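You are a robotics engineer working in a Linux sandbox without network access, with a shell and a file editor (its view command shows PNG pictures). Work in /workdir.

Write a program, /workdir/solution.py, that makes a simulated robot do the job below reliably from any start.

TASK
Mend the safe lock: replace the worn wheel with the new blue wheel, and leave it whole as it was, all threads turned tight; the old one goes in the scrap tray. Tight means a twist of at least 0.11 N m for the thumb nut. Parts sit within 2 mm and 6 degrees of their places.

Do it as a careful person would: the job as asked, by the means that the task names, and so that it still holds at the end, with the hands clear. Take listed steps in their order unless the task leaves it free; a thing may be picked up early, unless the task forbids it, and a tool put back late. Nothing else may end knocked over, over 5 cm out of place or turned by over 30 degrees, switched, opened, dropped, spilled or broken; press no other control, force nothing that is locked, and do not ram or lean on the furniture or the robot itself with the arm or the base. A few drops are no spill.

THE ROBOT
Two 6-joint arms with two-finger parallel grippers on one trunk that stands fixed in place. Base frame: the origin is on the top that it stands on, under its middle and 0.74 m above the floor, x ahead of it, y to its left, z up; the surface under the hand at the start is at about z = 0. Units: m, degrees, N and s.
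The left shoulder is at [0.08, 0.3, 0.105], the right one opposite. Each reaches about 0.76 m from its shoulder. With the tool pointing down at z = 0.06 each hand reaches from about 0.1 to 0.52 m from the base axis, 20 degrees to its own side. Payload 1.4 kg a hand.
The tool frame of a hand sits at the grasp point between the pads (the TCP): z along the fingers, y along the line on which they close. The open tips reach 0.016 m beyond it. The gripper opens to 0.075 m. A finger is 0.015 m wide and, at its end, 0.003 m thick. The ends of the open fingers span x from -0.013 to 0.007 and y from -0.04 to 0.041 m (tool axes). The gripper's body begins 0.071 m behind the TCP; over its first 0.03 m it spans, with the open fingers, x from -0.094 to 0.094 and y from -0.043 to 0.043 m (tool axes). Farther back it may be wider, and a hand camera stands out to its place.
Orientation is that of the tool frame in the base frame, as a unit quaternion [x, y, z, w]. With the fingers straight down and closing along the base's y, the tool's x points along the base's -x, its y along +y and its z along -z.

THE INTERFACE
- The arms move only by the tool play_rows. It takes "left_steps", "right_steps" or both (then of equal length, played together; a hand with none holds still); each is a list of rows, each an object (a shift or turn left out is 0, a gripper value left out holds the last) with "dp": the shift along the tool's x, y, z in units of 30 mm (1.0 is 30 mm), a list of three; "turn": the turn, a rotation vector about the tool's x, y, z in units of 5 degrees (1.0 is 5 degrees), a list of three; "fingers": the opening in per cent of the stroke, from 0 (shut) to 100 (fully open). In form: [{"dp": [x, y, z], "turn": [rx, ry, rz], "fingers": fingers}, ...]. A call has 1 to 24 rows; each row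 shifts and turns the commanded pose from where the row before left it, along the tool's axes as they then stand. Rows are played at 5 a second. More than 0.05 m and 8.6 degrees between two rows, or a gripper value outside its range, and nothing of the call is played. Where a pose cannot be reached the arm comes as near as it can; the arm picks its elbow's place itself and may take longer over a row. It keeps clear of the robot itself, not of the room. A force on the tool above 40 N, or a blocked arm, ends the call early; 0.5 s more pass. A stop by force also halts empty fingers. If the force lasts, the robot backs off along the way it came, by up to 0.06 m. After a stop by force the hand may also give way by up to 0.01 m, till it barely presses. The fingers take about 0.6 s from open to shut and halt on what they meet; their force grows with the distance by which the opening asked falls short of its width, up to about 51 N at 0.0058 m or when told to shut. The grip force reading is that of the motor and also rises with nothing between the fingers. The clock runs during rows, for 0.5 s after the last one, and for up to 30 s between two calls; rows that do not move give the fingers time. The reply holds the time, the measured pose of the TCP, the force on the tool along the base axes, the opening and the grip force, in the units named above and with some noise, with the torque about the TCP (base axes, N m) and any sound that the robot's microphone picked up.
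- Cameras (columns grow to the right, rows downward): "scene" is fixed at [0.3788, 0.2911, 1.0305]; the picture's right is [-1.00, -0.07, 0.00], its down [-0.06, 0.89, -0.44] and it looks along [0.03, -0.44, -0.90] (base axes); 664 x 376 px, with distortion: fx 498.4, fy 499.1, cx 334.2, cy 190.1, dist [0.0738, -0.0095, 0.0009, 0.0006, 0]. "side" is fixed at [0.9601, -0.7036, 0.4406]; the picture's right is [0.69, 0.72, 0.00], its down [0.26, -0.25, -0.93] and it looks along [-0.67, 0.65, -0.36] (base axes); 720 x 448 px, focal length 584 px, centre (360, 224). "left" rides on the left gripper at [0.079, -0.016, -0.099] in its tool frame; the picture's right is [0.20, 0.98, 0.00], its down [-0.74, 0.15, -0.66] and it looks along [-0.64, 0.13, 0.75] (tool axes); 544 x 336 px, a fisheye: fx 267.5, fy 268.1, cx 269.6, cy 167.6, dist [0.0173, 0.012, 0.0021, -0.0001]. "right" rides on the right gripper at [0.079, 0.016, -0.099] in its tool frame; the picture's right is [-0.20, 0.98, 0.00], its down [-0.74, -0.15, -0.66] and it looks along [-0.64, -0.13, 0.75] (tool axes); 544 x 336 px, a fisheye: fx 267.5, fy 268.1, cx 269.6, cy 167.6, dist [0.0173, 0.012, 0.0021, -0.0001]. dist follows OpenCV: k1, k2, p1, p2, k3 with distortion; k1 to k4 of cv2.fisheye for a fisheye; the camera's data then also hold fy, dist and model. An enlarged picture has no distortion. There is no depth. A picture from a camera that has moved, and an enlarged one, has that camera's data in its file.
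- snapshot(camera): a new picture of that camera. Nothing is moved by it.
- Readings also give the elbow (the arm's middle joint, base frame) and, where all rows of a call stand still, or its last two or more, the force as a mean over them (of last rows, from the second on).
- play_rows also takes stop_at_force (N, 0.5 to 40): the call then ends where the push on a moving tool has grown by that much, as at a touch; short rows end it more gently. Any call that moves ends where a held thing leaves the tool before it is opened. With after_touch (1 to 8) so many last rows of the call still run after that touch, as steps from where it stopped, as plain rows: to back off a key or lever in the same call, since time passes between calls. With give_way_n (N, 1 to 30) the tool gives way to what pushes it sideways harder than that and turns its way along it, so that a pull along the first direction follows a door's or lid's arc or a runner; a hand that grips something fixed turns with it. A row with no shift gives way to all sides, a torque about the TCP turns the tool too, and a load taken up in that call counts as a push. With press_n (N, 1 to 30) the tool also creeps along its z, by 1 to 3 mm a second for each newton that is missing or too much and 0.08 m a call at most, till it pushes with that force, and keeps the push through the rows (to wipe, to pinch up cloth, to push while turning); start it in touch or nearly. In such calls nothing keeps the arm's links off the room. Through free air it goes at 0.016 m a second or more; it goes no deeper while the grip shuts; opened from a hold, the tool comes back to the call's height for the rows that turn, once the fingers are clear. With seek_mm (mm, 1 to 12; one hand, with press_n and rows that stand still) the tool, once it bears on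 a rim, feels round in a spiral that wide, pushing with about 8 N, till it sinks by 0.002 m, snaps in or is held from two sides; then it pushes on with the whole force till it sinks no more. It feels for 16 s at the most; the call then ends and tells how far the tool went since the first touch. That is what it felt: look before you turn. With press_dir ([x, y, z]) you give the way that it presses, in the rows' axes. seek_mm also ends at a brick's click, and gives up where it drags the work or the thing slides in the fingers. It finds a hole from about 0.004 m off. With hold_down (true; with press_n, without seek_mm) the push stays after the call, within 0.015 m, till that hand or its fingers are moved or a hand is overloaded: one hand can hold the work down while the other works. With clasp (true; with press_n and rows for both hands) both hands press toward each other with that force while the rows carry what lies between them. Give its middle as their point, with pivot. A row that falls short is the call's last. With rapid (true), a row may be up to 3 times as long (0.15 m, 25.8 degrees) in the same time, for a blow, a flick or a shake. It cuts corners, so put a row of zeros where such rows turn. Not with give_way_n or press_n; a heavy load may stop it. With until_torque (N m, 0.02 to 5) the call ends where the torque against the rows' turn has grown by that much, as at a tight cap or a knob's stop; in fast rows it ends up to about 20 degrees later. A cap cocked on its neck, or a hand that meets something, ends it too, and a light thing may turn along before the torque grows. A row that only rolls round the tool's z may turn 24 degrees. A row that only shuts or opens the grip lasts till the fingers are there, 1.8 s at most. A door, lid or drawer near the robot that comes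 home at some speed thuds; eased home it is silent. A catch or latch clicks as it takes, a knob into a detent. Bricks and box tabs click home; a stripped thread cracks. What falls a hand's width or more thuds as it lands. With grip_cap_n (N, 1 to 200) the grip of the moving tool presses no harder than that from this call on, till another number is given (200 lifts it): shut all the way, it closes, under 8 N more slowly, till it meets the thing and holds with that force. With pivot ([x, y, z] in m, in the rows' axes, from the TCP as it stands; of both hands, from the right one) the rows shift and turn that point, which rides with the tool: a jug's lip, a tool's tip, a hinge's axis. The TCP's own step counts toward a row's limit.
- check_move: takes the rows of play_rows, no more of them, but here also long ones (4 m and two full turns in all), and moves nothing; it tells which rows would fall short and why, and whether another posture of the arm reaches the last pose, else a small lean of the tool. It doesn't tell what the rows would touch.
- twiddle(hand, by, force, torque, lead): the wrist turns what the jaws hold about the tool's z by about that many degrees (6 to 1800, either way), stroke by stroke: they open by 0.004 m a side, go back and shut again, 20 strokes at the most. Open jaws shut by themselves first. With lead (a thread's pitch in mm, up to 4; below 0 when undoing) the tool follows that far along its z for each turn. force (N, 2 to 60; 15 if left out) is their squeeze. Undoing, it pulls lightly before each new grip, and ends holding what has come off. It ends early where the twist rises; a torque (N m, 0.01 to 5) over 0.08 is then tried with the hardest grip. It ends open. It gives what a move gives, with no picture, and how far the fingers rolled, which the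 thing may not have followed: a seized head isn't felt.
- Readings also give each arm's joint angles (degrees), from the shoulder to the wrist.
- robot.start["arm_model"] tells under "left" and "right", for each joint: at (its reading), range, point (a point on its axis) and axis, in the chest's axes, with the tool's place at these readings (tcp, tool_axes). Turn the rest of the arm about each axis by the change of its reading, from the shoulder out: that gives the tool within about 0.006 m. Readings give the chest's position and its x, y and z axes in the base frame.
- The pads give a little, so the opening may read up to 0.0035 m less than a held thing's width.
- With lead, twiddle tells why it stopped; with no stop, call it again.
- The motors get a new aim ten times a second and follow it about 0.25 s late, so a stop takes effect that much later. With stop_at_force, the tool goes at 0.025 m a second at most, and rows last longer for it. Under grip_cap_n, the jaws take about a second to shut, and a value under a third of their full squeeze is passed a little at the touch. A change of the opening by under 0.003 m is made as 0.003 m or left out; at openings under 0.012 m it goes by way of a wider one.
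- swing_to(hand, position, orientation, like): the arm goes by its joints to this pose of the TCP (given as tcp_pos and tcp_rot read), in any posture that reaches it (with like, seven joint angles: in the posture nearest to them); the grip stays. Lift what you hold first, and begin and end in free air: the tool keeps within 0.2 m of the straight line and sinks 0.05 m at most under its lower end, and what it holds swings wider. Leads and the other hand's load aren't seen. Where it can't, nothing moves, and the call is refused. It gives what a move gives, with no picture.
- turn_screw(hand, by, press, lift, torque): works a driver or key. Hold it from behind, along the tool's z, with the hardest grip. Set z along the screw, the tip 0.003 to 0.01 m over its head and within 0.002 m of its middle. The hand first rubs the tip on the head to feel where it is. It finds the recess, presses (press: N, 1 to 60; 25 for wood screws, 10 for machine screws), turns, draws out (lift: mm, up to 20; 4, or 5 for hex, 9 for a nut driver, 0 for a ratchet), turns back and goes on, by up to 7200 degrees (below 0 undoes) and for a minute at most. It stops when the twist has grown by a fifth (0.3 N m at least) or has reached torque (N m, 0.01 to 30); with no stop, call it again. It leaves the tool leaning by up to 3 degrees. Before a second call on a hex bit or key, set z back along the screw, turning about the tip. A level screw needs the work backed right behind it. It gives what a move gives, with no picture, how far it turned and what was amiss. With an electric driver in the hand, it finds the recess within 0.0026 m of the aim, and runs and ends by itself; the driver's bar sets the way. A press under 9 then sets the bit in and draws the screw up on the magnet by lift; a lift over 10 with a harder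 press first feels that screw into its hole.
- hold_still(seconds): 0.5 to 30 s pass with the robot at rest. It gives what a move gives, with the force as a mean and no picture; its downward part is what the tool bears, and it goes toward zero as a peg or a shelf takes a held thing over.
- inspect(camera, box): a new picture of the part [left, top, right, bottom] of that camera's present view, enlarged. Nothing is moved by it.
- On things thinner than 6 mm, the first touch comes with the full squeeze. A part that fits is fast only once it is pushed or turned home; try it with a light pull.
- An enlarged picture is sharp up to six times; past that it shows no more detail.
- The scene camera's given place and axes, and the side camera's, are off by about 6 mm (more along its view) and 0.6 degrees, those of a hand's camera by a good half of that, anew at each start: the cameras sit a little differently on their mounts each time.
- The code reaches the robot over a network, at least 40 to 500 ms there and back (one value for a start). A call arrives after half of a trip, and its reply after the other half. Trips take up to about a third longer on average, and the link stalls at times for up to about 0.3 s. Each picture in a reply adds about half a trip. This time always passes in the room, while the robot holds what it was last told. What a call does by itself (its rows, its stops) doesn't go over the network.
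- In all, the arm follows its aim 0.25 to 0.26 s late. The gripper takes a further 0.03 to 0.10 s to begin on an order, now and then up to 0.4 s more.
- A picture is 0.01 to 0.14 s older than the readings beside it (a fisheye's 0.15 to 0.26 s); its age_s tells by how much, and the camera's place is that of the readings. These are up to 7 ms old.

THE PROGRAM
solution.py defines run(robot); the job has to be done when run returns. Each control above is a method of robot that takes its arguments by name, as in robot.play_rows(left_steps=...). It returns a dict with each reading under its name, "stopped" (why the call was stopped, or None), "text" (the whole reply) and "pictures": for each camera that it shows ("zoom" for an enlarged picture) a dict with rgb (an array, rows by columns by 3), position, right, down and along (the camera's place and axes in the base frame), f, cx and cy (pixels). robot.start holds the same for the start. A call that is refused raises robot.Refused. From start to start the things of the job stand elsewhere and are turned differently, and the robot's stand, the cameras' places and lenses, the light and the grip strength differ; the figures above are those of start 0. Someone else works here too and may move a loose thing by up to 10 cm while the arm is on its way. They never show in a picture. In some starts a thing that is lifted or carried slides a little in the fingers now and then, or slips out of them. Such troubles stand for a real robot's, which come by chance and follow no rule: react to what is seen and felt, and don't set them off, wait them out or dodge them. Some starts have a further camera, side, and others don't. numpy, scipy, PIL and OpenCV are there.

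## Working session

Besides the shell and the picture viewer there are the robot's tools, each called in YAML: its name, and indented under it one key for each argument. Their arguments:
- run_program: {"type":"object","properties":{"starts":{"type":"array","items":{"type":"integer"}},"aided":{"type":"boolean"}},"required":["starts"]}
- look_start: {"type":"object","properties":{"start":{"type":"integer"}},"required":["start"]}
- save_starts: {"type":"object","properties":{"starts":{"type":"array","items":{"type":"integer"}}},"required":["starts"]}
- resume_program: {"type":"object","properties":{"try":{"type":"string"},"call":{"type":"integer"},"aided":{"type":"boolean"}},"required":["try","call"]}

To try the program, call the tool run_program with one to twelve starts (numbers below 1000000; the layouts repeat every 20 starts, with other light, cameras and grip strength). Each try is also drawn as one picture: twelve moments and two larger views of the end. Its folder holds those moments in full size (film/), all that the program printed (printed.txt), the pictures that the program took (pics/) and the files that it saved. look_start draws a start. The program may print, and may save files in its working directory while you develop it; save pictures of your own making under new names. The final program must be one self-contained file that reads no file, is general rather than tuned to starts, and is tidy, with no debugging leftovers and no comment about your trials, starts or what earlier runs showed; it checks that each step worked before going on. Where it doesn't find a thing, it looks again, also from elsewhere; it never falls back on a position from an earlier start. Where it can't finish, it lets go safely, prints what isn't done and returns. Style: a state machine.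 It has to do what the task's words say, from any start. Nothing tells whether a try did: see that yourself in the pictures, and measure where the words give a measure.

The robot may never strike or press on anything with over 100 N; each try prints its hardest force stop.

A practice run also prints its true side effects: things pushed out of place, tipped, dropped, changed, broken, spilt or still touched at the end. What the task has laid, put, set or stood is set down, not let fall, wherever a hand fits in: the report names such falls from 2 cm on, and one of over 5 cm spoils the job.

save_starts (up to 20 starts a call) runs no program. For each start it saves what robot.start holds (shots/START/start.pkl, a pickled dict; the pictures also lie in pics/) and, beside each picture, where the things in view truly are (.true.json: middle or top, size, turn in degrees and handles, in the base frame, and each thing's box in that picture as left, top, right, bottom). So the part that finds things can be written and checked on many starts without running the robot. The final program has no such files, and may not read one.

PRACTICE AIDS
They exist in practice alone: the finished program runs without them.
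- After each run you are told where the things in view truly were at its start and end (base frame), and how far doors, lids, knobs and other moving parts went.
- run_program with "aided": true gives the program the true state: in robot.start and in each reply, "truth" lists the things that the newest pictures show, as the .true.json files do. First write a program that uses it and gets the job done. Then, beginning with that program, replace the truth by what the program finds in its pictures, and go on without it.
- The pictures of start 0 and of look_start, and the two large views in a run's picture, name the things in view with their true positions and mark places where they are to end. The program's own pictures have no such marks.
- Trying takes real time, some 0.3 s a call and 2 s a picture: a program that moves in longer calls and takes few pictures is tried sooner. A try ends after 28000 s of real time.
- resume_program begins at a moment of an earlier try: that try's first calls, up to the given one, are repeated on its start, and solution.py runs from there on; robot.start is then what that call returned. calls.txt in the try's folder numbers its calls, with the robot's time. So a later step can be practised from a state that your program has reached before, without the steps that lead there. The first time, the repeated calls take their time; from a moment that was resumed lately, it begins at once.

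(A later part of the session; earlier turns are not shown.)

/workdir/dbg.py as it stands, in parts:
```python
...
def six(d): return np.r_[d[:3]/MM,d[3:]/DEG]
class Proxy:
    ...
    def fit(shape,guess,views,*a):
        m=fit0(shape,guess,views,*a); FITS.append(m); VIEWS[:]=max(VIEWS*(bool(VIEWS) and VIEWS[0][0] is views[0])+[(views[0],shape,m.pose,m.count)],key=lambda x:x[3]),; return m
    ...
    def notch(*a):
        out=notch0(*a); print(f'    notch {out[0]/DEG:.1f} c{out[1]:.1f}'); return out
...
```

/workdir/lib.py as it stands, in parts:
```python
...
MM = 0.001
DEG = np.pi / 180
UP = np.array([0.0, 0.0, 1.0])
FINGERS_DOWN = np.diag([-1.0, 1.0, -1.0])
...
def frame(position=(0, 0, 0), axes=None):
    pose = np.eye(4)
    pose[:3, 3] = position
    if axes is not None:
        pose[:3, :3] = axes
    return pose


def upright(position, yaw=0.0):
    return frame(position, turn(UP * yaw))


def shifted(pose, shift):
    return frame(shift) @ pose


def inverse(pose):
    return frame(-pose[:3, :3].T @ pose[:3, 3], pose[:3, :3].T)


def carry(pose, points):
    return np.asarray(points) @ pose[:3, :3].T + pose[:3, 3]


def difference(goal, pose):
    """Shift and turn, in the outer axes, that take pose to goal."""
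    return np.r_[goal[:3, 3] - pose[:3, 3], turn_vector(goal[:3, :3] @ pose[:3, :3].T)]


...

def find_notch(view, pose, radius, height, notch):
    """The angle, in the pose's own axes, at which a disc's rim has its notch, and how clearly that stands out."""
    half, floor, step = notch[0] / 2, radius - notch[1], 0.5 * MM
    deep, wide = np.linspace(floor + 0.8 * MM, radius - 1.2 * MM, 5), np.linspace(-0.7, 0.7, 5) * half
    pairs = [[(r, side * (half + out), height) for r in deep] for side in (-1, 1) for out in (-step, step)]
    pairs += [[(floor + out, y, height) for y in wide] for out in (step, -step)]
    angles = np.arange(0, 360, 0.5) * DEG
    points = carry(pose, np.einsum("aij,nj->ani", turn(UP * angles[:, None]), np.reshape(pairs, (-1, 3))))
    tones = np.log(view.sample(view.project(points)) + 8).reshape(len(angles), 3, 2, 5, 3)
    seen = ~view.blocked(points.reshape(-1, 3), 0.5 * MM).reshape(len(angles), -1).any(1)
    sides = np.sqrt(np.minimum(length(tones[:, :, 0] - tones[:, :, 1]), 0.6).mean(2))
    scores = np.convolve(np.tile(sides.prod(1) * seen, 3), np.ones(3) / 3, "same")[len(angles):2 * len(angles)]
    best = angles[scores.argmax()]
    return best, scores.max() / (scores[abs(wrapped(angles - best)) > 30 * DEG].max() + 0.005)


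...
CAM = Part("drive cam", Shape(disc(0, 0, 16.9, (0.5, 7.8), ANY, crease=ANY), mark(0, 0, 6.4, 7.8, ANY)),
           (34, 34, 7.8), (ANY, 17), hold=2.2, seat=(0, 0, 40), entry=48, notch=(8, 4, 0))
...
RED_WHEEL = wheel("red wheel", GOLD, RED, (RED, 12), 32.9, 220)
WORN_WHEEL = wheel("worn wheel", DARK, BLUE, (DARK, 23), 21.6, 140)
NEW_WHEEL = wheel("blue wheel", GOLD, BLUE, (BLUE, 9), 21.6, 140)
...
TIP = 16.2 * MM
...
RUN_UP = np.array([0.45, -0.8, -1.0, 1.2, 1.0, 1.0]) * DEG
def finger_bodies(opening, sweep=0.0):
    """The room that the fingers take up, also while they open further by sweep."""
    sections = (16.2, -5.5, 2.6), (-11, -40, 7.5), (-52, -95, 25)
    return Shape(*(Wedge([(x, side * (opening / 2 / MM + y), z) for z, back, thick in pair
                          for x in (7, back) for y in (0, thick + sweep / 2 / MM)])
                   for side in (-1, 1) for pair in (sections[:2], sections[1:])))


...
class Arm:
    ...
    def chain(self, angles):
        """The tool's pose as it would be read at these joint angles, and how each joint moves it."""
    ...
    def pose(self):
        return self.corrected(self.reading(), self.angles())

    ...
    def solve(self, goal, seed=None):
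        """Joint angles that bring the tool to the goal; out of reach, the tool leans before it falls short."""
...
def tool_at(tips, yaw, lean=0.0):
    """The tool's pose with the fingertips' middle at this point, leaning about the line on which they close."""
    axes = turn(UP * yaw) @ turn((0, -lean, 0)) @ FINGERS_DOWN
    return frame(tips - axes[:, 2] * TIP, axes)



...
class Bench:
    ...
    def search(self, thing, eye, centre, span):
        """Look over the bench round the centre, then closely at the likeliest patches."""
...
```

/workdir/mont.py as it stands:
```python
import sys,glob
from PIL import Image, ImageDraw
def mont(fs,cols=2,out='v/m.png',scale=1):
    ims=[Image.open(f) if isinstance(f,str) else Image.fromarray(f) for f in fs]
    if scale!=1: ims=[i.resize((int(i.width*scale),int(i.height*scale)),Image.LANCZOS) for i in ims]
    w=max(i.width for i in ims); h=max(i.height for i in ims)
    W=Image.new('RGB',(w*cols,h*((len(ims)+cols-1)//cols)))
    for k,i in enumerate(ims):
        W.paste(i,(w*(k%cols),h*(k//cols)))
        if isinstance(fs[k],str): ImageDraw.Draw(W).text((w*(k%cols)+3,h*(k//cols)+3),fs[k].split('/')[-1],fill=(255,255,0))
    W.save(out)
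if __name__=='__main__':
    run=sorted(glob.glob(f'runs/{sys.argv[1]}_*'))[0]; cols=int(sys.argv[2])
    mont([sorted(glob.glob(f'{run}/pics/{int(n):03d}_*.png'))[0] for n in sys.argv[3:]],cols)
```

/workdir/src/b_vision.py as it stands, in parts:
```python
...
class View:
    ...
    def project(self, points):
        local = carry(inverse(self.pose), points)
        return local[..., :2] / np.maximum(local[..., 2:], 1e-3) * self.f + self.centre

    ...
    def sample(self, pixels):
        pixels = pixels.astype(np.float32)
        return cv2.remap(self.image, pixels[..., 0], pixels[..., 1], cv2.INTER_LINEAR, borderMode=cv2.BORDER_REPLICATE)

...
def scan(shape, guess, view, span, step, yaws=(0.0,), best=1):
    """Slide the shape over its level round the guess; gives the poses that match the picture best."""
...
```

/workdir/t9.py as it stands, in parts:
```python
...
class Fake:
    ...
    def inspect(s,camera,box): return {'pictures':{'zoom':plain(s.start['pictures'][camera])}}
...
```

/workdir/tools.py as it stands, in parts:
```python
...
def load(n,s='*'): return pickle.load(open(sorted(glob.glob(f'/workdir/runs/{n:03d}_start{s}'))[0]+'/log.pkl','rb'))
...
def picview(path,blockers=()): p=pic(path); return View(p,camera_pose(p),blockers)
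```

```bash
cd /workdir; cut -c1-200 runs/026_start4/log.txt | grep -v '^$'; ls runs/026_start4
```

```text
[pick spacer] t=645 call=371 cpu=1
    lock 0.79/405x7 [0.4 0.1 0.1 0.  0.2 0. ] #376
    see spacer Arm True 1.00/59 [306.1  80.8  29. ] y-89.6 d [0.  0.1 0.1] <wheel  [300.  80.  31.] y-90.0 t0> #377
    grip 24.8 tips [307.7  80.5  29.9] h -90 tilt 0 F [1.0, -0.5, -0.1]
    held 0.87/61 [-1.   0.  -0.4 -0.2 -0.3 -0. ] #383
[lay_aside spacer] t=660 call=383 cpu=2
    held 0.77/54x11 [ 0.1 -0.  -0.2 -0.1  0.1 -0. ] #388
    lower [10.  6.] short 0.1 at [280.2 210.4   0.1] F [-2.0, -0.2, 9.9]
    see spacer Arm True 0.97/95 [278.4 211.3   0.4] y-119.8 d [-1.2  1.7 -0.3] <wheel  [273. 210.   2.] y-120.0 t0> #394
spacer: laid aside
[pick worn wheel] t=672 call=394 cpu=3
    lock 0.85/426 [0.4 0.  0.  0.1 0.1 0.1] #400
    notch 140.0 c2.0
    see worn whee Arm True 0.67/88 [305.7  80.4  21.1] y-89.6 d [-0.4 -0.3 -0.5] <worn w [300.  80.  25.] y-90.0 t0> #401
    grip 44.9 tips [306.9  79.4  22.9] h -90 tilt 0 F [-0.8, 0.5, 0.6]
    held 0.62/96x11 [-1.4  0.1 -0.8  0.   0.1  0. ] #409
[scrap worn wheel] t=692 call=409 cpu=4
    see scrap tra Arm True 0.76/119 [ 275.9 -225.1    2.8] y-89.2 d [-2.4 -5.1  2.8] <scrap  [ 270. -220.   15.] y-90.0 t0> #413
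    lower [15.2  5. ] short -0.0 at [ 269.3 -206.4   13.9] F [1.1, -3.2, 0.6]
    notch 140.0 c3.9
    see worn whee Arm True 0.63/109 [ 269.2 -204.     4.8] y-67.0 d [-1.   1.1 -2.1] <worn w [ 264. -202.    8.] y-68.0 t0> #420
worn wheel: put in the scrap tray
[pick blue wheel] t=707 call=420 cpu=5
    notch 180.5 c1.1
    see blue whee Arm True 0.95/165 [255.9 302.3  10.7] y0.0 d [ 1.2  2.  -1.3] <blue w [250. 300.  16.] y-90.0 t0> #427
    grip 44.9 tips [256.5 302.6  13.2] h 0 tilt 0 F [0.8, -0.2, 0.2]
    held 0.76/117x11 [-0.9  0.1 -0.3 -0.5  0.4 -0. ] #435
[insert blue wheel] t=732 call=435 cpu=6
    lock 0.90/293 [ 1.   1.2  0.5 -0.1  0.   0.3] #439
    held 0.79/122x11 [ 0.  -0.  -0.1 -0.1 -0.1  0. ] #440
    lock 0.92/296 [-1.2 -1.4 -0.5  0.1 -0.  -0.3] #447
    held 0.79/122x11 [ 0.  0. -0. -0. -0.  0.] #448
    lower [1.1 6.5] short -1.2 at [306.1  79.   46.8] F [0.5, -2.7, 6.5]
    lock 0.90/293 [-0.2  0.2  0.1 -0.  -0.   0. ] #455
    held 0.79/122x11 [-0. -0. -0.  0. -0. -0.] #456
    lower [2.3 6.5] short -0.8 at [305.6  81.1  47.2] F [0.5, -1.9, 7.8]
    lock 0.91/299 [ 0.  -0.   0.1  0.  -0.   0.1] #462
    held 0.79/122x11 [ 0.   0.  -0.1 -0.1 -0.1  0. ] #463
    lock 0.91/295 [ 0.1 -0.2 -0.3  0.   0.  -0. ] #469
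    held 0.81/124x11 [-0.   0.   0.1 -0.   0.1  0. ] #470
    lower [2.9 6.5] short -4.4 at [307.6  78.8  43.6] F [0.0, 0.3, 1.1]
    lower [22.  4.] short -0.8 at [307.2  79.3  20.8] F [0.4, -1.3, 5.9]
[check_seat blue wheel] t=781 call=475 cpu=10
    lock 0.86/430 [ 1.1  0.1 -0.7 -0.   0.   0.1] #476
    notch 50.5 c2.9
    see blue whee Arm True 0.76/100 [306.3  80.8  21.4] y-179.2 d [ 0.3  0.1 -0.2] <blue w [300.  80.  25.] y-180.0 t0> #477
TROUBLE: the blue wheel sits 0.3 mm and -89.6 degrees off (call 477)
[recover blue wheel] t=781 call=477 cpu=10
[pick blue wheel] t=785 call=480 cpu=10
    lock 0.84/422 [-1.2 -0.2  0.7  0.1  0.1 -0.1] #487
    notch 139.5 c4.7
    see blue whee Arm True 0.73/96 [305.7  80.7  21.1] y-179.7 d [-0.6 -0.  -0.3] <blue w [300.  80.  25.] y-180.0 t0> #488
    grip 44.9 tips [307.8  80.2  24.2] h -114 tilt 0 F [1.3, -1.0, 0.9]
    held 0.87/134 [-1.5  0.  -1.  -0.1 -0.2 -0. ] #496
[lay_aside blue wheel] t=806 call=496 cpu=11
    held 0.98/151 [ 0.1  0.1 -0.2 -0.1  0.1 -0. ] #502
    lower [10.9  6. ] short 4.2 at [ 113.5 -115.4    4.2] F [-0.6, -2.3, 3.2]
    notch 140.0 c3.1
    see blue whee Arm True 0.97/169 [ 111.5 -111.7    4.7] y-149.8 d [-1.7  1.  -1.7] <blue w [ 107. -110.    4.] y-150.0 t0> #508
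[pick blue wheel] t=819 call=508 cpu=12
    notch 140.0 c9.7
    see blue whee Arm True 0.97/168 [ 112.4 -111.9    4.1] y-149.8 d [ 0.8 -0.3 -0.7] <blue w [ 107. -110.    4.] y-150.0 t0> #516
    grip 44.9 tips [ 111.2 -111.9    6.5] h -150 tilt 0 F [0.0, 1.2, -0.4]
    held 0.93/144 [-0.6  0.1 -0.6 -0.4 -0.4 -0. ] #527
[insert blue wheel] t=848 call=527 cpu=12
    lock 0.90/287 [ 0.6  1.1  0.3 -0.1 -0.1  0.1] #531
    held 0.80/125 [ 0.1 -0.  -0.1 -0.1  0.  -0. ] #532
    lock 0.89/264 [-0.4 -1.  -0.3  0.1 -0.1 -0.1] #537
    held 0.80/125 [-0.1 -0.   0.1  0.  -0.2 -0. ] #538
    lock 0.92/286 [ 0.   0.6  0.8 -0.   0.   0.1] #542
    held 0.83/129 [ 0.   0.  -0.1 -0.   0.1 -0. ] #543
    lower [1.9 6.5] short -0.1 at [306.4  81.4  47.9] F [1.9, -1.3, 7.6]
    lock 0.89/281 [-0.1 -0.5 -0.3  0.  -0.  -0.1] #550
    held 0.81/127 [-0.1 -0.  -0.   0.  -0.5 -0. ] #551
    lock 0.91/278 [ 0.2 -0.1 -0.6  0.   0.   0. ] #557
    held 0.80/125 [ 0.   0.  -0.1 -0.1  0.1 -0. ] #558
    lower [2.4 6.5] short -0.8 at [306.2  80.6  47.2] F [0.2, -0.4, 6.4]
    lock 0.92/270 [-0.3  0.  -0.1  0.   0.  -0. ] #563
    held 0.83/128 [-0.  -0.  -0.  -0.  -0.1 -0. ] #564
    lower [1.  6.5] short -0.9 at [306.3  81.   47.1] F [0.2, -1.8, 6.1]
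    lock 0.89/279 [ 0.2  0.2 -0.1 -0.  -0.   0. ] #571
    held 0.83/128 [-0.1  0.   0.1 -0.  -0.2 -0. ] #572
    lock 0.89/275 [ 0.  -0.4  0.2  0.  -0.  -0. ] #578
    held 0.83/129 [ 0.  -0.  -0.1  0.   0.1 -0. ] #579
    lower [1.5 6.5] short -1.0 at [305.4  79.7  47. ] F [0.9, -2.4, 6.4]
    lock 0.89/273 [ 0.1  0.1  0.2 -0.   0.   0. ] #586
    held 0.81/126 [-0.   0.  -0.  -0.1 -0.1 -0. ] #587
    lower [1.7 6.5] short -0.7 at [305.9  80.6  47.3] F [0.9, -2.5, 6.7]
    lock 0.90/269 [-0.2  0.2 -0.  -0.  -0.  -0. ] #594
    held 0.82/127 [-0.  -0.   0.   0.  -0.1 -0. ] #595
    lower [1.6 6.5] short -0.7 at [305.3  81.6  47.3] F [1.5, -1.7, 7.6]
    lock 0.89/265 [ 0.2 -0.3 -0.2  0.   0.   0. ] #603
    held 0.81/126 [-0.   0.   0.  -0.  -0.1 -0. ] #604
    lower [0.8 6.5] short -0.9 at [306.5  80.4  47.1] F [0.9, -1.9, 6.9]
    lock 0.89/272 [-0.1  0.1 -0.1 -0.  -0.  -0. ] #609
    held 0.81/126 [ 0.   0.  -0.  -0.1 -0.1 -0. ] #610
    lower [1.8 6.5] short -1.1 at [306.   80.2  46.9] F [-0.7, -2.3, 6.5]
    lock 0.90/254 [-0.  -0.1  0.3  0.   0.1 -0. ] #617
    held 0.82/127 [ 0.1 -0.  -0.2  0.   0.1 -0. ] #618
    lower [0.1 6.5] short -0.4 at [305.6  81.8  47.6] F [-0.9, -1.4, 7.5]
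    lock 0.90/272 [-0.   0.1 -0.3 -0.  -0.   0. ] #625
    held 0.80/124 [ 0.  0.  0. -0. -0. -0.] #626
    lower [1.7 6.5] short -5.6 at [307.4  80.2  42.4] F [-0.6, -0.6, 0.4]
    lower [20.8  4. ] short -0.5 at [307.7  79.9  21.1] F [-0.2, -3.3, 5.9]
[check_seat blue wheel] t=964 call=631 cpu=15
    lock 0.86/428 [ 0.3 -0.6 -1.6  0.   0.  -0. ] #632
    notch 140.0 c3.3
    see blue whee Arm True 0.77/102 [305.8  80.4  20.6] y-89.7 d [-0.3 -0.2 -1. ] <blue w [300.  80.  25.] y-90.0 t0> #633
blue wheel: fitted
[pick spacer] t=964 call=633 cpu=15
    see spacer Arm True 0.98/96 [278.6 210.6  -1.9] y-119.8 d [ 0.2 -0.7 -2.3] <wheel  [273. 210.   2.] y-120.0 t0> #638
    grip 24.8 tips [278.  210.5   0.4] h -120 tilt 0 F [0.7, 0.2, 0.4]
    held 0.71/50x11 [-0.5  0.  -1.2  0.  -0.   0. ] #646
[insert spacer] t=983 call=646 cpu=16
    lock 0.81/305 [ 0.1  1.7  2.5  0.  -0.   0.2] #650
    held 0.85/60 [ 0.  -0.1 -0.1  0.  -0.  -0. ] #651
    lock 0.81/297 [-0.2 -1.3 -0.5  0.1 -0.  -0.2] #658
    held 0.94/66 [ 0.1 -0.  -0.2  0.   0.2 -0. ] #659
    lock 0.83/304 [-0.2  0.3 -0.2  0.  -0.1 -0. ] #666
    held 0.94/66 [ 0. -0.  0. -0.  0.  0.] #667
    lower [2.3 6.5] short -5.7 at [306.9  80.1  42.3] F [0.5, -0.2, 0.5]
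    lower [13.4  4. ] short -0.5 at [306.9  80.   28.4] F [0.7, -1.4, 6.0]
[check_seat spacer] t=1012 call=672 cpu=17
    lock 0.81/413 [ 0.5 -0.8 -0.7 -0.1  0.1  0. ] #673
    see spacer Arm True 1.00/59 [305.9  80.8  28.7] y-89.8 d [-0.2  0.1 -0.2] <wheel  [300.  80.  31.] y-90.0 t0> #674
spacer: fitted
[pick red wheel] t=1012 call=674 cpu=17
    notch 220.0 c3.1
    see red wheel Arm True 0.97/168 [302.  -60.6  -0. ] y-89.4 d [ 1.9 -1.6 -2.3] <red wh [296. -59.   4.] y-90.0 t0> #680
    grip 44.9 tips [302.  -60.2   1.9] h -89 tilt 0 F [-0.4, 0.5, -0.6]
    held 0.88/135 [-1.1  0.  -0.7  0.2 -0.5 -0. ] #686
[insert red wheel] t=1030 call=686 cpu=17
    lock 0.82/286 [-0.8  0.2  1.2 -0.   0.1 -0. ] #690
    held 0.77/118x11 [ 0.2 -0.  -0.3 -0.1  0.2 -0. ] #691
    lock 0.82/260 [ 0.4  0.7 -0.2  0.1 -0.1  0. ] #697
    held 0.80/123 [ 0.1  0.  -0.1 -0.   0.1 -0. ] #698
    lock 0.82/259 [-0.1 -0.2 -0.   0.   0.  -0.1] #704
    held 0.79/121x11 [-0.1 -0.   0.1 -0.  -0.  -0. ] #705
    lower [1.8 6.5] short -0.6 at [306.   80.9  47.4] F [0.3, -0.9, 6.5]
    lock 0.80/257 [ 0.1 -0.1  0.   0.  -0.1  0. ] #715
    held 0.78/119x11 [ 0.  -0.  -0.  -0.  -0.1 -0. ] #716
    lock 0.82/261 [-0.2  0.1 -0.1 -0.   0.   0. ] #723
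    held 0.79/121x11 [ 0.1 -0.  -0.1 -0.   0.1 -0. ] #724
    lower [2.2 6.5] short -0.6 at [306.3  80.9  47.4] F [1.0, -2.5, 8.1]
    lock 0.82/259 [ 0.2 -0.1  0.1 -0.   0.  -0. ] #729
    held 0.81/124 [-0.1  0.   0.1  0.  -0.2 -0. ] #730
    lower [1.6 6.5] short -0.4 at [306.2  80.9  47.6] F [0.8, -1.8, 6.7]
    lock 0.80/252 [-0.2  0.1  0.   0.1  0.1 -0. ] #739
    held 0.76/117x11 [ 0.  -0.  -0.1 -0.1 -0.1 -0. ] #740
    lower [0.9 6.5] short -0.5 at [306.   81.3  47.5] F [0.3, -2.1, 8.5]
    lock 0.81/251 [-0.   0.2 -0.1 -0.  -0.   0. ] #747
    held 0.79/121x11 [-0.  0.  0. -0. -0. -0.] #748
    lower [1.2 6.5] short -6.4 at [306.9  79.9  41.6] F [0.8, -0.1, 0.6]
    lower [8.7 4. ] short 0.0 at [307.1  79.6  32.9] F [0.3, -2.0, 3.9]
[check_seat red wheel] t=1110 call=753 cpu=22
    lock 0.81/425 [ 0.8 -0.7 -0.9 -0.1  0.1  0. ] #754
    notch 219.5 c2.0
    see red wheel Arm True 0.76/114 [305.7  81.2  32.9] y-90.2 d [-0.4  0.5 -0. ] <red wh [300.  80.  37.] y-90.0 t0> #755
red wheel: fitted
[pick drive cam] t=1110 call=755 cpu=23
    notch 1.0 c12.3
    see drive cam Arm True 0.91/121 [174.2 110.   -0. ] y-89.1 d [ 0.7 -3.2 -1.5] <drive  [168. 112.   4.] y-90.0 t0> #761
    grip 32.8 tips [173.9 111.3   4.3] h -89 tilt 0 F [0.0, -1.1, 0.1]
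TROUBLE: the arm was stopped: stopped in row 10 (left hand): the held thing left the tool; the commanded pose is now the measured one (call 767)
[recover drive cam] t=1128 call=767 cpu=23
[pick drive cam] t=1131 call=770 cpu=23
    notch 359.5 c10.1
    see drive cam Arm True 0.89/108 [160.6 109.8  -0.6] y-89.8 d [-14.4   0.8  -0.6] <drive  [155. 112.   4.] y-89.0 t0> #775
    grip 32.8 tips [161.3 110.5   2. ] h -90 tilt 0 F [0.7, -1.9, 0.1]
    held 0.68/68x11 [-1.5  0.  -1.3 -0.  -0.6 -0. ] #784
[insert drive cam] t=1151 call=784 cpu=24
    lock 0.74/267x7 [-0.9  0.7  0.7 -0.1 -0.1  0. ] #788
    held 0.82/82 [-0.  -0.  -0.   0.  -0.1  0. ] #789
    lock 0.74/262x7 [-0.1  0.2  1.   0.2 -0.   0. ] #794
    held 0.85/85 [ 0.1 -0.  -0.1  0.1  0.1  0. ] #795
    lower [2.9 6.5] short -6.8 at [306.5  80.1  41.2] F [-0.7, -0.6, 0.9]
    lower [1.2 4. ] short 0.2 at [306.9  79.7  40.2] F [1.5, -2.0, 5.3]
[check_seat drive cam] t=1169 call=800 cpu=26
    lock 0.78/397x7 [ 1.4 -0.3 -2.  -0.   0.1  0.1] #801
    notch 0.5 c7.2
    see drive cam Arm True 0.73/97 [305.8  80.6  39.7] y-89.1 d [-0.3 -0.1 -0.3] <drive  [300.  80.  44.] y-89.0 t0> #802
drive cam: fitted
[pick hood] t=1169 call=802 cpu=27
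    see hood Arm False 0.04/6 [174.8 -32.9   3.7] <lock h [186. -82.  22.] y-90.0 t0> #807
    see hood Sce False 0.27/43 [ 4.8 -2.9  0. ] <lock h [186. -82.  22.] y-90.0 t0> #809
    see hood Sce False 0.30/44 [ 164.8 -102.9    0. ] <lock h [186. -82.  22.] y-90.0 t0> #810
    see hood Sce False 0.38/54 [274.8 137.1   0. ] <lock h [186. -82.  22.] y-90.0 t0> #811
    see hood Arm False 0.17/25 [ 24.8 -12.9   0. ] <lock h [186. -82.  22.] y-90.0 t0> #813
    see hood Arm False 0.55/11 [  74.8 -202.9    0. ] <lock h [186. -82.  22.] y-90.0 t0> #814
    see hood Arm True 0.87/111 [193.7 -83.9   1.4] y-89.8 d [ -1.1 -31.    1.4] <lock h [186. -82.  22.] y-90.0 t0> #815
    see hood Arm True 0.92/166 [193.  -83.6   1.1] y-90.0 d [-0.6  0.2 -0.3] <lock h [186. -82.  22.] y-90.0 t0> #820
    grip 57.8 tips [193.5 -83.8  24. ] h -90 tilt 0 F [0.1, -0.1, -0.1]
TROUBLE: the arm was stopped: stopped in row 10 (left hand): the held thing left the tool; the commanded pose is now the measured one (call 826)
[recover hood] t=1200 call=826 cpu=33
[pick hood] t=1202 call=829 cpu=33
    see hood Arm True 0.92/155 [180.7 -97.9   0.8] y-80.7 d [-14.3 -10.6   0.8] <lock h [174. -97.  22.] y-81.0 t0> #833
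    see hood Arm True 0.92/167 [180.7 -98.5   1.3] y-80.7 d [-0.1 -0.6  0.6] <lock h [174. -97.  22.] y-81.0 t0> #838
    grip 57.8 tips [178.3 -98.   20.3] h -81 tilt 0 F [-1.0, 2.2, -0.7]
TROUBLE: the arm was stopped: stopped in row 10 (left hand): the held thing left the tool; the commanded pose is now the measured one (call 846)
END t 1228.1 calls 846
<green  [300.  80.  14.] y-90.0 t0> <blue w [300.  80.  25.] y-90.0 t0> <red wh [300.  80.  37.] y-90.0 t0> <drive  [300.  80.  44.] y-89.0 t0> <lock h [ 185. -118.   22.] y-103.0 t0> <thumb  [213. 14
bad_401_see.jpg
bad_409_held.jpg
bad_420_see.jpg
bad_784_held.jpg
bad_807_see.jpg
bad_809_see.jpg
bad_810_see.jpg
bad_811_see.jpg
bad_813_see.jpg
bad_814_see.jpg
calls.txt
film
film.png
log.txt
pics
printed.txt
solution.py
st
```

```bash
cd /workdir; ls runs/026_start4/film | tr '\n' ' '; ls runs/026_start4/pics | wc -l; ls runs/026_start4/pics | tail -12 | tr '\n' ' '; sed -n '760,770p;818,848p' runs/026_start4/calls.txt | cut -c1-200; cat runs/026_start4/printed.txt | cut -c1-400
```

```text
00_0s.png 01_36s.png 02_79s.png 03_151s.png 04_215s.png 05_302s.png 06_427s.png 07_592s.png 08_776s.png 09_956s.png 10_1118s.png 11_1228s.png 232
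872_zoom.json 872_zoom.png 873_zoom.json 873_zoom.png 878_zoom.json 878_zoom.png 891_zoom.json 891_zoom.png 896_zoom.json 896_zoom.png 905_scene.json 905_scene.png 760 1119.3 s play_rows
761 1119.4 s inspect
762 1121.4 s play_rows
763 1123.2 s play_rows
764 1124.4 s play_rows
765 1125.1 s play_rows
766 1126.1 s play_rows
767 1128.3 s play_rows
768 1129.5 s play_rows
769 1130.5 s play_rows
770 1131.2 s swing_to
818 1186.6 s play_rows
819 1188.5 s play_rows
820 1188.5 s inspect
821 1190.4 s play_rows
822 1192.2 s play_rows
823 1194.5 s play_rows
824 1195.3 s play_rows
825 1197.0 s play_rows
826 1199.5 s play_rows
827 1200.7 s play_rows
828 1201.4 s play_rows
829 1202.2 s swing_to
830 1203.8 s play_rows
831 1205.5 s play_rows
832 1207.3 s play_rows
833 1207.4 s inspect
834 1208.9 s play_rows
835 1209.9 s play_rows
836 1210.8 s play_rows
837 1212.6 s play_rows
838 1212.6 s inspect
839 1214.6 s play_rows
840 1216.3 s play_rows
841 1218.1 s play_rows
842 1219.9 s play_rows
843 1222.2 s play_rows
844 1223.0 s play_rows
845 1224.5 s play_rows
846 1228.1 s play_rows
847 1228.2 s snapshot
TROUBLE: the blue wheel sits 0.3 mm and -89.6 degrees off (call 477)
TROUBLE: the arm was stopped: stopped in row 10 (left hand): the held thing left the tool; the commanded pose is now the measured 
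TROUBLE: the arm was stopped: stopped in row 10 (left hand): the held thing left the tool; the commanded pose is now the measured 
TROUBLE: the arm was stopped: stopped in row 10 (left hand): the held thing left the tool; the commanded pose is now the measured 
END t 1228.1 calls 846
```

View /workdir/runs/026_start4/film.png

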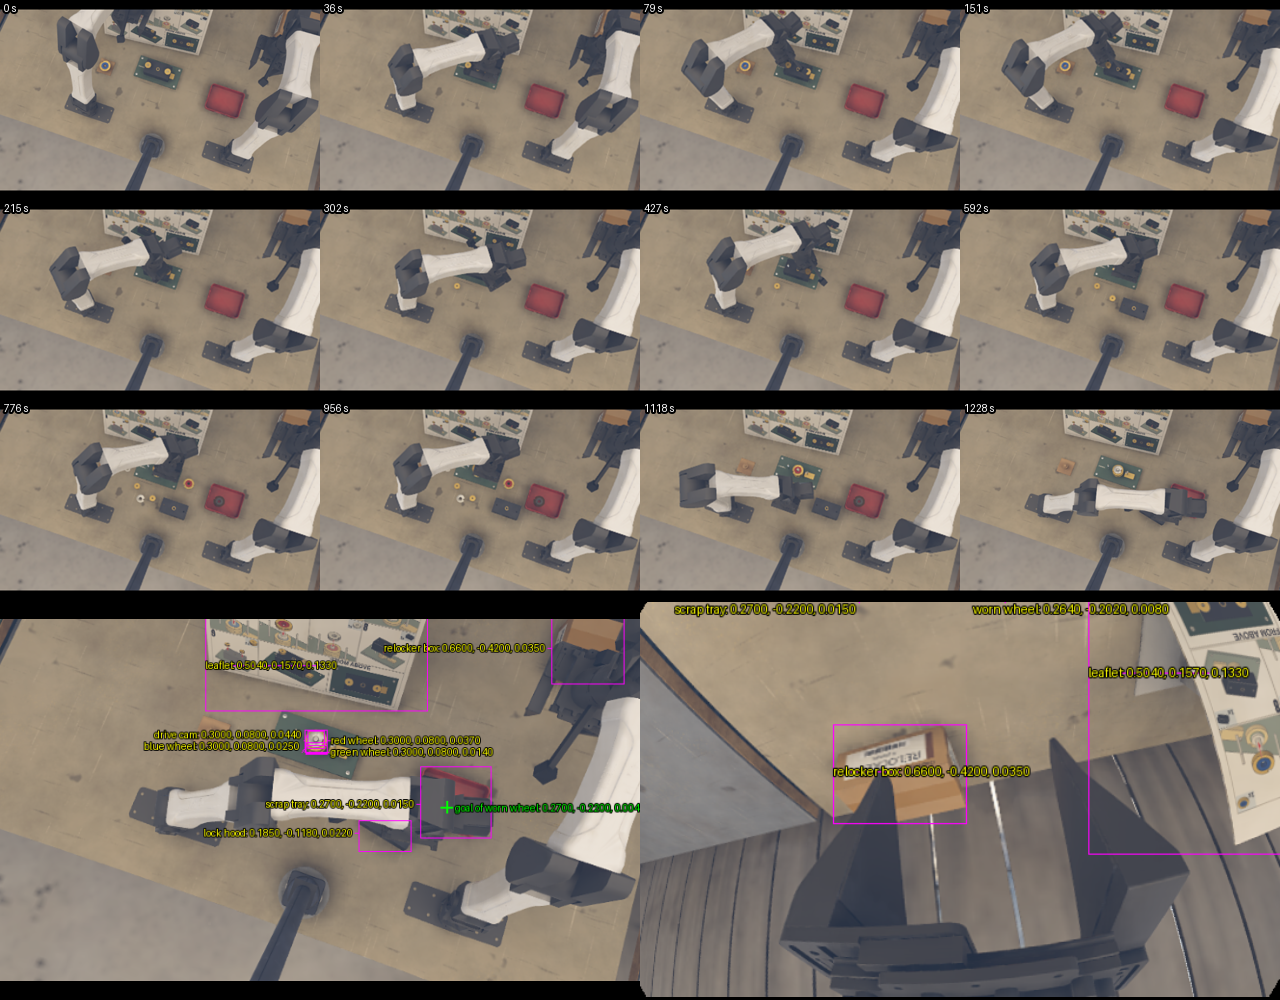

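```bash
cd /workdir
grep -n inspect runs/026_start4/calls.txt | awk '{print $1}' | sed 's/.*://' | tr '\n' ' ' | cut -c1-900; echo; ls runs/026_start4/pics/*.png | sed 's/.*\///' | tr '\n' ' ' | cut -c1-600
```

```text
1 2 3 4 7 8 9 10 13 16 19 22 25 28 39 150 153 157 164 170 283 284 288 295 301 302 309 310 314 320 325 326 334 335 339 345 350 351 359 360 364 370 376 377 383 384 388 394 400 401 409 413 420 427 435 439 440 447 448 455 456 462 463 469 470 476 477 487 488 496 497 502 508 516 527 531 532 537 538 542 543 550 551 557 558 563 564 571 572 578 579 586 587 594 595 603 604 609 610 617 618 625 626 632 633 638 646 650 651 658 659 666 667 673 674 680 686 690 691 697 698 704 705 715 716 723 724 729 730 739 740 747 748 754 755 761 775 784 788 789 794 795 801 802 807 808 809 810 811 812 813 814 815 820 833 838 

416_zoom.png 422_zoom.png 423_zoom.png 430_zoom.png 431_zoom.png 435_zoom.png 441_zoom.png 447_zoom.png 448_zoom.png 456_zoom.png 461_zoom.png 468_zoom.png 475_zoom.png 483_zoom.png 488_zoom.png 489_zoom.png 496_zoom.png 497_zoom.png 504_zoom.png 505_zoom.png 511_zoom.png 512_zoom.png 518_zoom.png 519_zoom.png 526_zoom.png 527_zoom.png 537_zoom.png 538_zoom.png 546_zoom.png 547_zoom.png 552_zoom.png 559_zoom.png 567_zoom.png 578_zoom.png 582_zoom.png 583_zoom.png 588_zoom.png 589_zoom.png 594_zoom.png 595_zoom.png 602_zoom.png 603_zoom.png 609_zoom.png 610_zoom.png 615_zoom.png 616_zoom.png 62
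```

```bash
cd /workdir; rm -f v/m.png; python3 -c "
from mont import mont
r='runs/026_start4/'
mont([r+'pics/475_zoom.png',r+'bad_401_see.jpg',r+'bad_409_held.jpg',r+'bad_420_see.jpg',r+'bad_784_held.jpg',r+'pics/497_zoom.png'],3)
"
```

```text
(no output)
```

View /workdir/v/m.png

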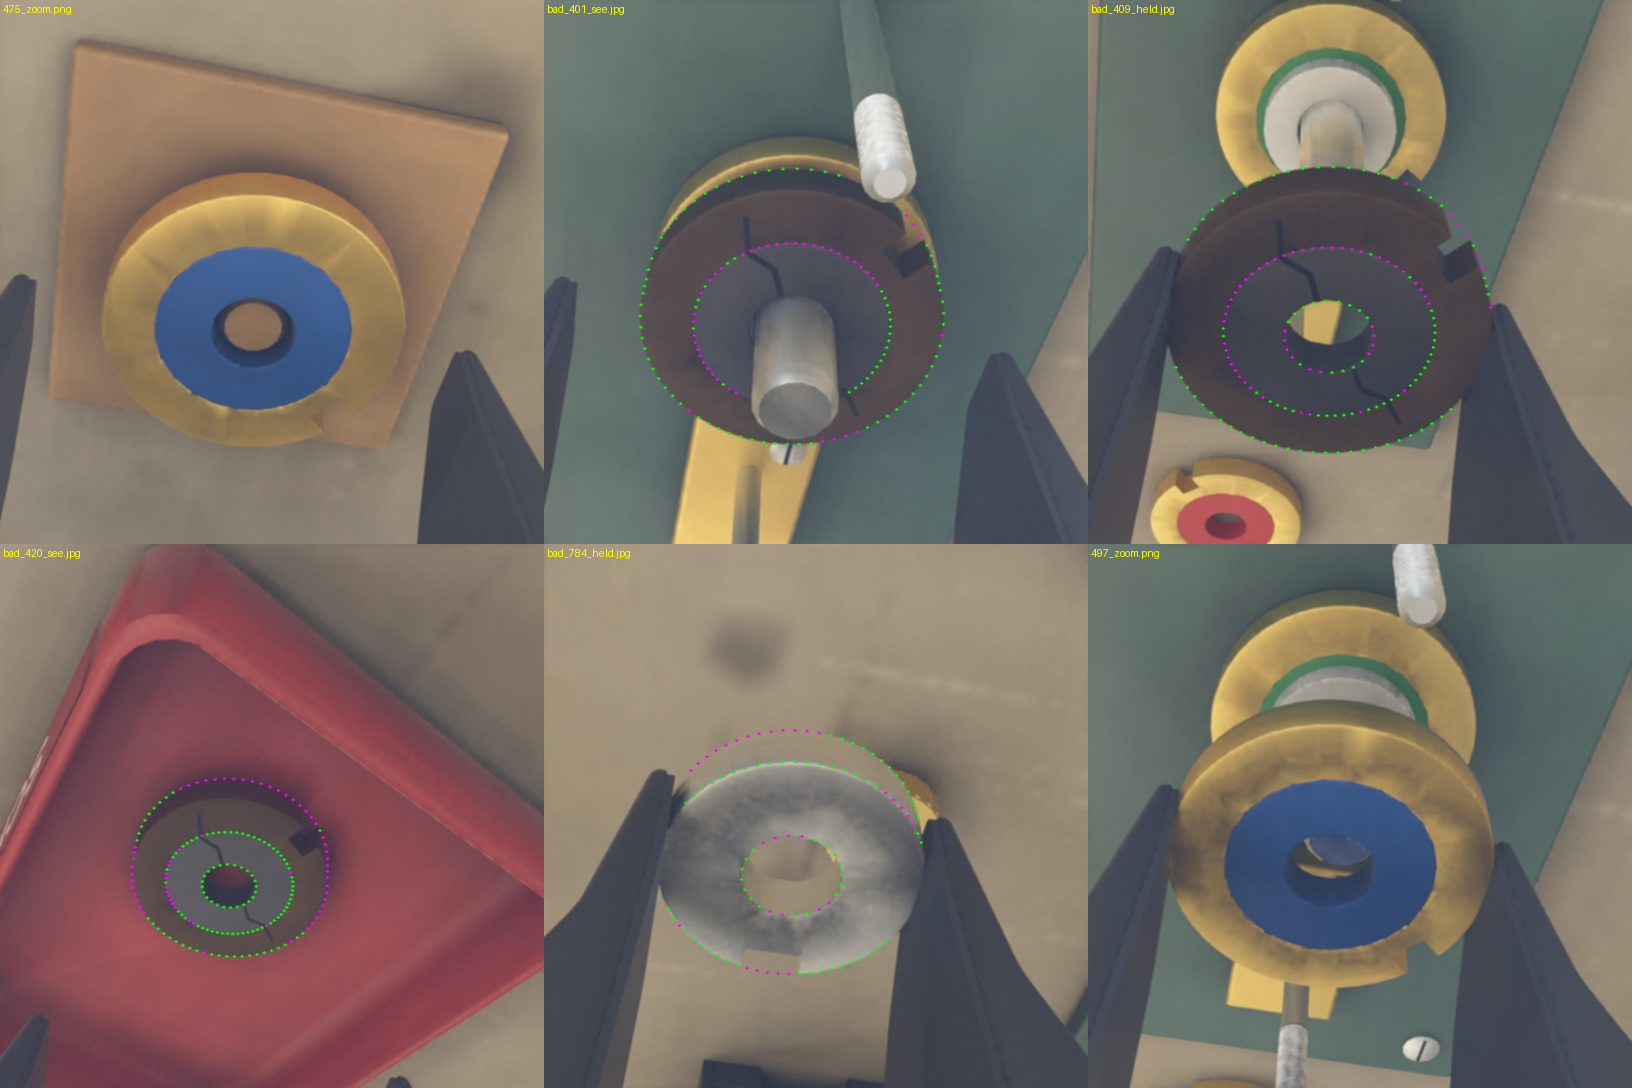

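```bash
cd /workdir; cat > t10.py <<'E'
import dbg,pickle
from tools import *
job,name,n=pickle.load(open('runs/026_start4/st/646.pkl','rb'))
a=job.arm
for p in ((.306,.081,.04),(.3,.12,.06)):
    g=tool_at(np.array(p),-np.pi/2); q=a.solve(g)[0]
    print('runup',six(difference(a.chain(q+RUN_UP)[0],a.chain(q)[0])),'descent 10mm',(a.solve(shifted(g,-UP*.01),q)[0]-q)/DEG)
v=picview('runs/026_start4/pics/475_zoom.png')
g=upright((.25,.3,.012))
p=scan(NEW_WHEEL.shape,g,v,.03,.0015)[0]
for i in range(3): m=fit(NEW_WHEEL.shape,p,[v],(10,10,10,4,4,.01)); p=m.pose
print(m.share,p[:3,3])
pickle.dump((v,p),open('/tmp/stand.pkl','wb'))
ang=np.arange(0,360,.5)*DEG; r=np.arange(14,27,.1)*MM
pts=carry(p,np.stack([np.cos(ang)[None]*r[:,None],np.sin(ang)[None]*r[:,None],np.full((len(r),len(ang)),.007)],-1))
im=v.sample(v.project(pts)).clip(0,255).astype(np.uint8)
cv2.imwrite('v/m.png',cv2.resize(im[...,::-1],None,fx=2,fy=2))
E
rm -f v/m.png; python3 t10.py
```

```text
runup [ 0.1 -0.4  9.1  0.2 -1.1  0.6] descent 10mm [ 0.   0.5  1.6 -2.2  0.   0. ]
runup [-0.   0.1  8.7  0.3 -1.1  0.6] descent 10mm [ 0.   0.4  1.8 -2.2  0.   0. ]
0.9425287356321839 [0.2 0.3 0. ]
```

View /workdir/v/m.png

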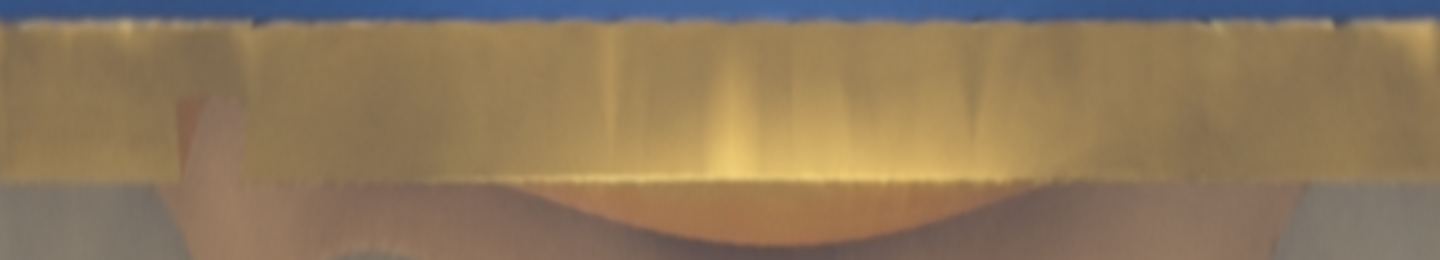

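```bash
cd /workdir; cat > t11.py <<'E'
import dbg,pickle,re
from tools import *
import lib
job,name,n=pickle.load(open('runs/026_start4/st/646.pkl','rb'))
a=job.arm
calls=[int(l.split()[0]) for l in open('runs/026_start4/calls.txt') if 'inspect' in l and int(l.split()[0])>370]
pics=sorted(glob.glob('runs/026_start4/pics/*zoom.png'))[1:]
P=dict(zip(calls,pics)); data=[]
T={'blue':NEW_WHEEL,'worn':WORN_WHEEL,'red':RED_WHEEL,'drive':CAM}; cur=None
for l in open('runs/026_start4/log.txt'):
    if l.startswith('['): cur=T.get(l.split()[1])
    m=re.search(r'#(\d+)',l)
    if not m or cur is None or not l.startswith(('    see','    held')) or 'scrap tra' in l: continue
    c=int(m.group(1))-1+1
    c=c if c in P else c-1
    v=picview(P[c]); tool=v.pose@inverse(a.read_mount); v.blockers=[]
    if l.startswith('    held'):
        g=tool@frame((0,0,TIP+.0015),FINGERS_DOWN); v.blockers=[(finger_bodies(cur.width-.001),tool)]
    else:
        xyz=np.array(re.search(r'\[([^\]]*)\]',l).group(1).split(),float)*MM; g=upright(xyz-(0.006,0,0))
    p=scan(cur.shape,g,v,.02,.0012)[0]
    for i in range(3): mm=fit(cur.shape,p,[v],(10,10,10,4,4,.01)); p=mm.pose
    data.append((c,l.split()[0],cur,v,p,mm.share))
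pickle.dump(data,open('/tmp/notch.pkl','wb'))
E
python3 t11.py; cat > t12.py <<'E'
import dbg,pickle,inspect
from tools import *
import lib
src=inspect.getsource(lib.find_notch)
fs=[]
for k,g in((0,1),(.5,1.5),(.75,2),(.9,3)):
    d=dict(vars(lib)); exec(src.replace('    seen =',f'    tones={g}*(tones-{k}*tones.mean(-1,keepdims=True))\n    seen ='),d); fs.append(d['find_notch'])
last=None
for c,kind,th,v,p,sh in pickle.load(open('/tmp/notch.pkl','rb')):
    if last and c-last<9 and kind=='held' and lk=='held': last=c; continue
    last,lk=c,kind
    print(c,kind,th.name[:4],f'{sh:.2f}',*[f'| {a/DEG:5.1f} {cl:4.1f}' for a,cl in (f(v,p,th.radius,th.height,th.notch) for f in fs)])
E
python3 t12.py
```

```text
401 see worn 0.56 | 312.5  1.3 | 312.0  1.0 |  53.0  1.1 |  53.0  1.6
409 held worn 0.62 | 138.0  1.9 | 138.0  1.9 | 138.0  1.8 | 140.0  1.9
420 see worn 0.62 |  74.5  4.1 |  75.0  4.2 |  74.5  4.6 |  75.0  5.3
427 see blue 0.94 | 182.5  1.1 |  54.0  0.9 |  54.0  1.4 |  54.0  2.3
435 held blue 0.76 |  52.0  1.8 |  52.0  2.2 |  52.0  2.7 |  52.0  3.3
477 see blue 0.63 | 323.0  2.9 | 323.0  4.1 | 323.0  5.2 | 323.0  5.0
488 see blue 0.63 | 322.5  4.0 | 322.5  4.8 | 322.5  5.4 | 322.5  5.7
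496 held blue 0.87 |  72.5  1.6 |  72.5  1.8 |  76.0  2.5 |  76.0  2.6
508 see blue 0.98 | 352.5  3.1 | 352.5  4.3 | 353.0  6.0 | 353.0  7.9
516 see blue 0.98 | 352.5  9.1 | 352.5 11.1 | 352.5 13.8 | 352.5 18.0
527 held blue 0.92 | 136.0  1.3 | 136.0  1.3 | 136.0  1.3 | 136.0  1.3
604 held blue 0.82 | 136.5  1.6 | 141.0  1.5 | 141.0  1.4 | 141.5  1.4
633 see blue 0.62 |  53.0  1.5 |  53.0  1.5 |  53.0  1.5 |  53.0  1.7
680 see red  0.97 | 133.0  3.2 | 133.0  3.5 | 133.0  3.5 | 133.0  3.6
686 held red  0.90 | 246.0  1.5 | 246.0  1.5 | 246.0  1.5 | 246.0  1.5
716 held red  0.77 | 221.5  2.2 | 221.0  2.4 | 221.0  2.4 | 221.0  2.2
740 held red  0.77 | 219.5  2.7 | 220.0  2.7 | 220.0  2.9 | 220.0  2.8
755 see red  0.71 | 132.0  1.9 | 132.0  2.5 | 132.0  3.2 | 132.0  4.1
761 see driv 0.92 | 273.0 12.2 | 272.5 13.2 | 272.5 11.1 | 272.5  7.2
775 see driv 0.88 | 272.5  2.8 | 273.0  3.0 | 273.0  2.3 | 273.0  1.3
784 held driv 0.68 |   0.5  2.9 |   0.5  3.9 |   1.0  6.4 |   1.0 11.4
802 see driv 0.73 | 273.0  7.1 | 273.0 11.3 | 273.0 16.3 | 272.5 15.1
```

```bash
cd /workdir; cat > t13.py <<'E'
import dbg,pickle
from tools import *
rows=[]
for c,kind,th,v,p,sh in pickle.load(open('/tmp/notch.pkl','rb')):
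    if c in (401,409,435,477,496,527,604,633,686,716,755,775,802):
        ang=np.arange(0,360,.25)*DEG; r=th.radius+np.arange(-7,2.5,.125)*MM
        pts=carry(p,np.stack([np.cos(ang)[None]*r[:,None],np.sin(ang)[None]*r[:,None],np.full((len(r),len(ang)),th.height)],-1))
        im=np.ascontiguousarray(v.sample(v.project(pts)).clip(0,255).astype(np.uint8)); cv2.putText(im,str(c),(2,14),0,.5,(255,255,255)); im[-2:]=0; rows.append(im)
cv2.imwrite('v/m.png',np.vstack(rows)[...,::-1])
E
rm -f v/m.png; python3 t13.py
```

```text
(no output)
```

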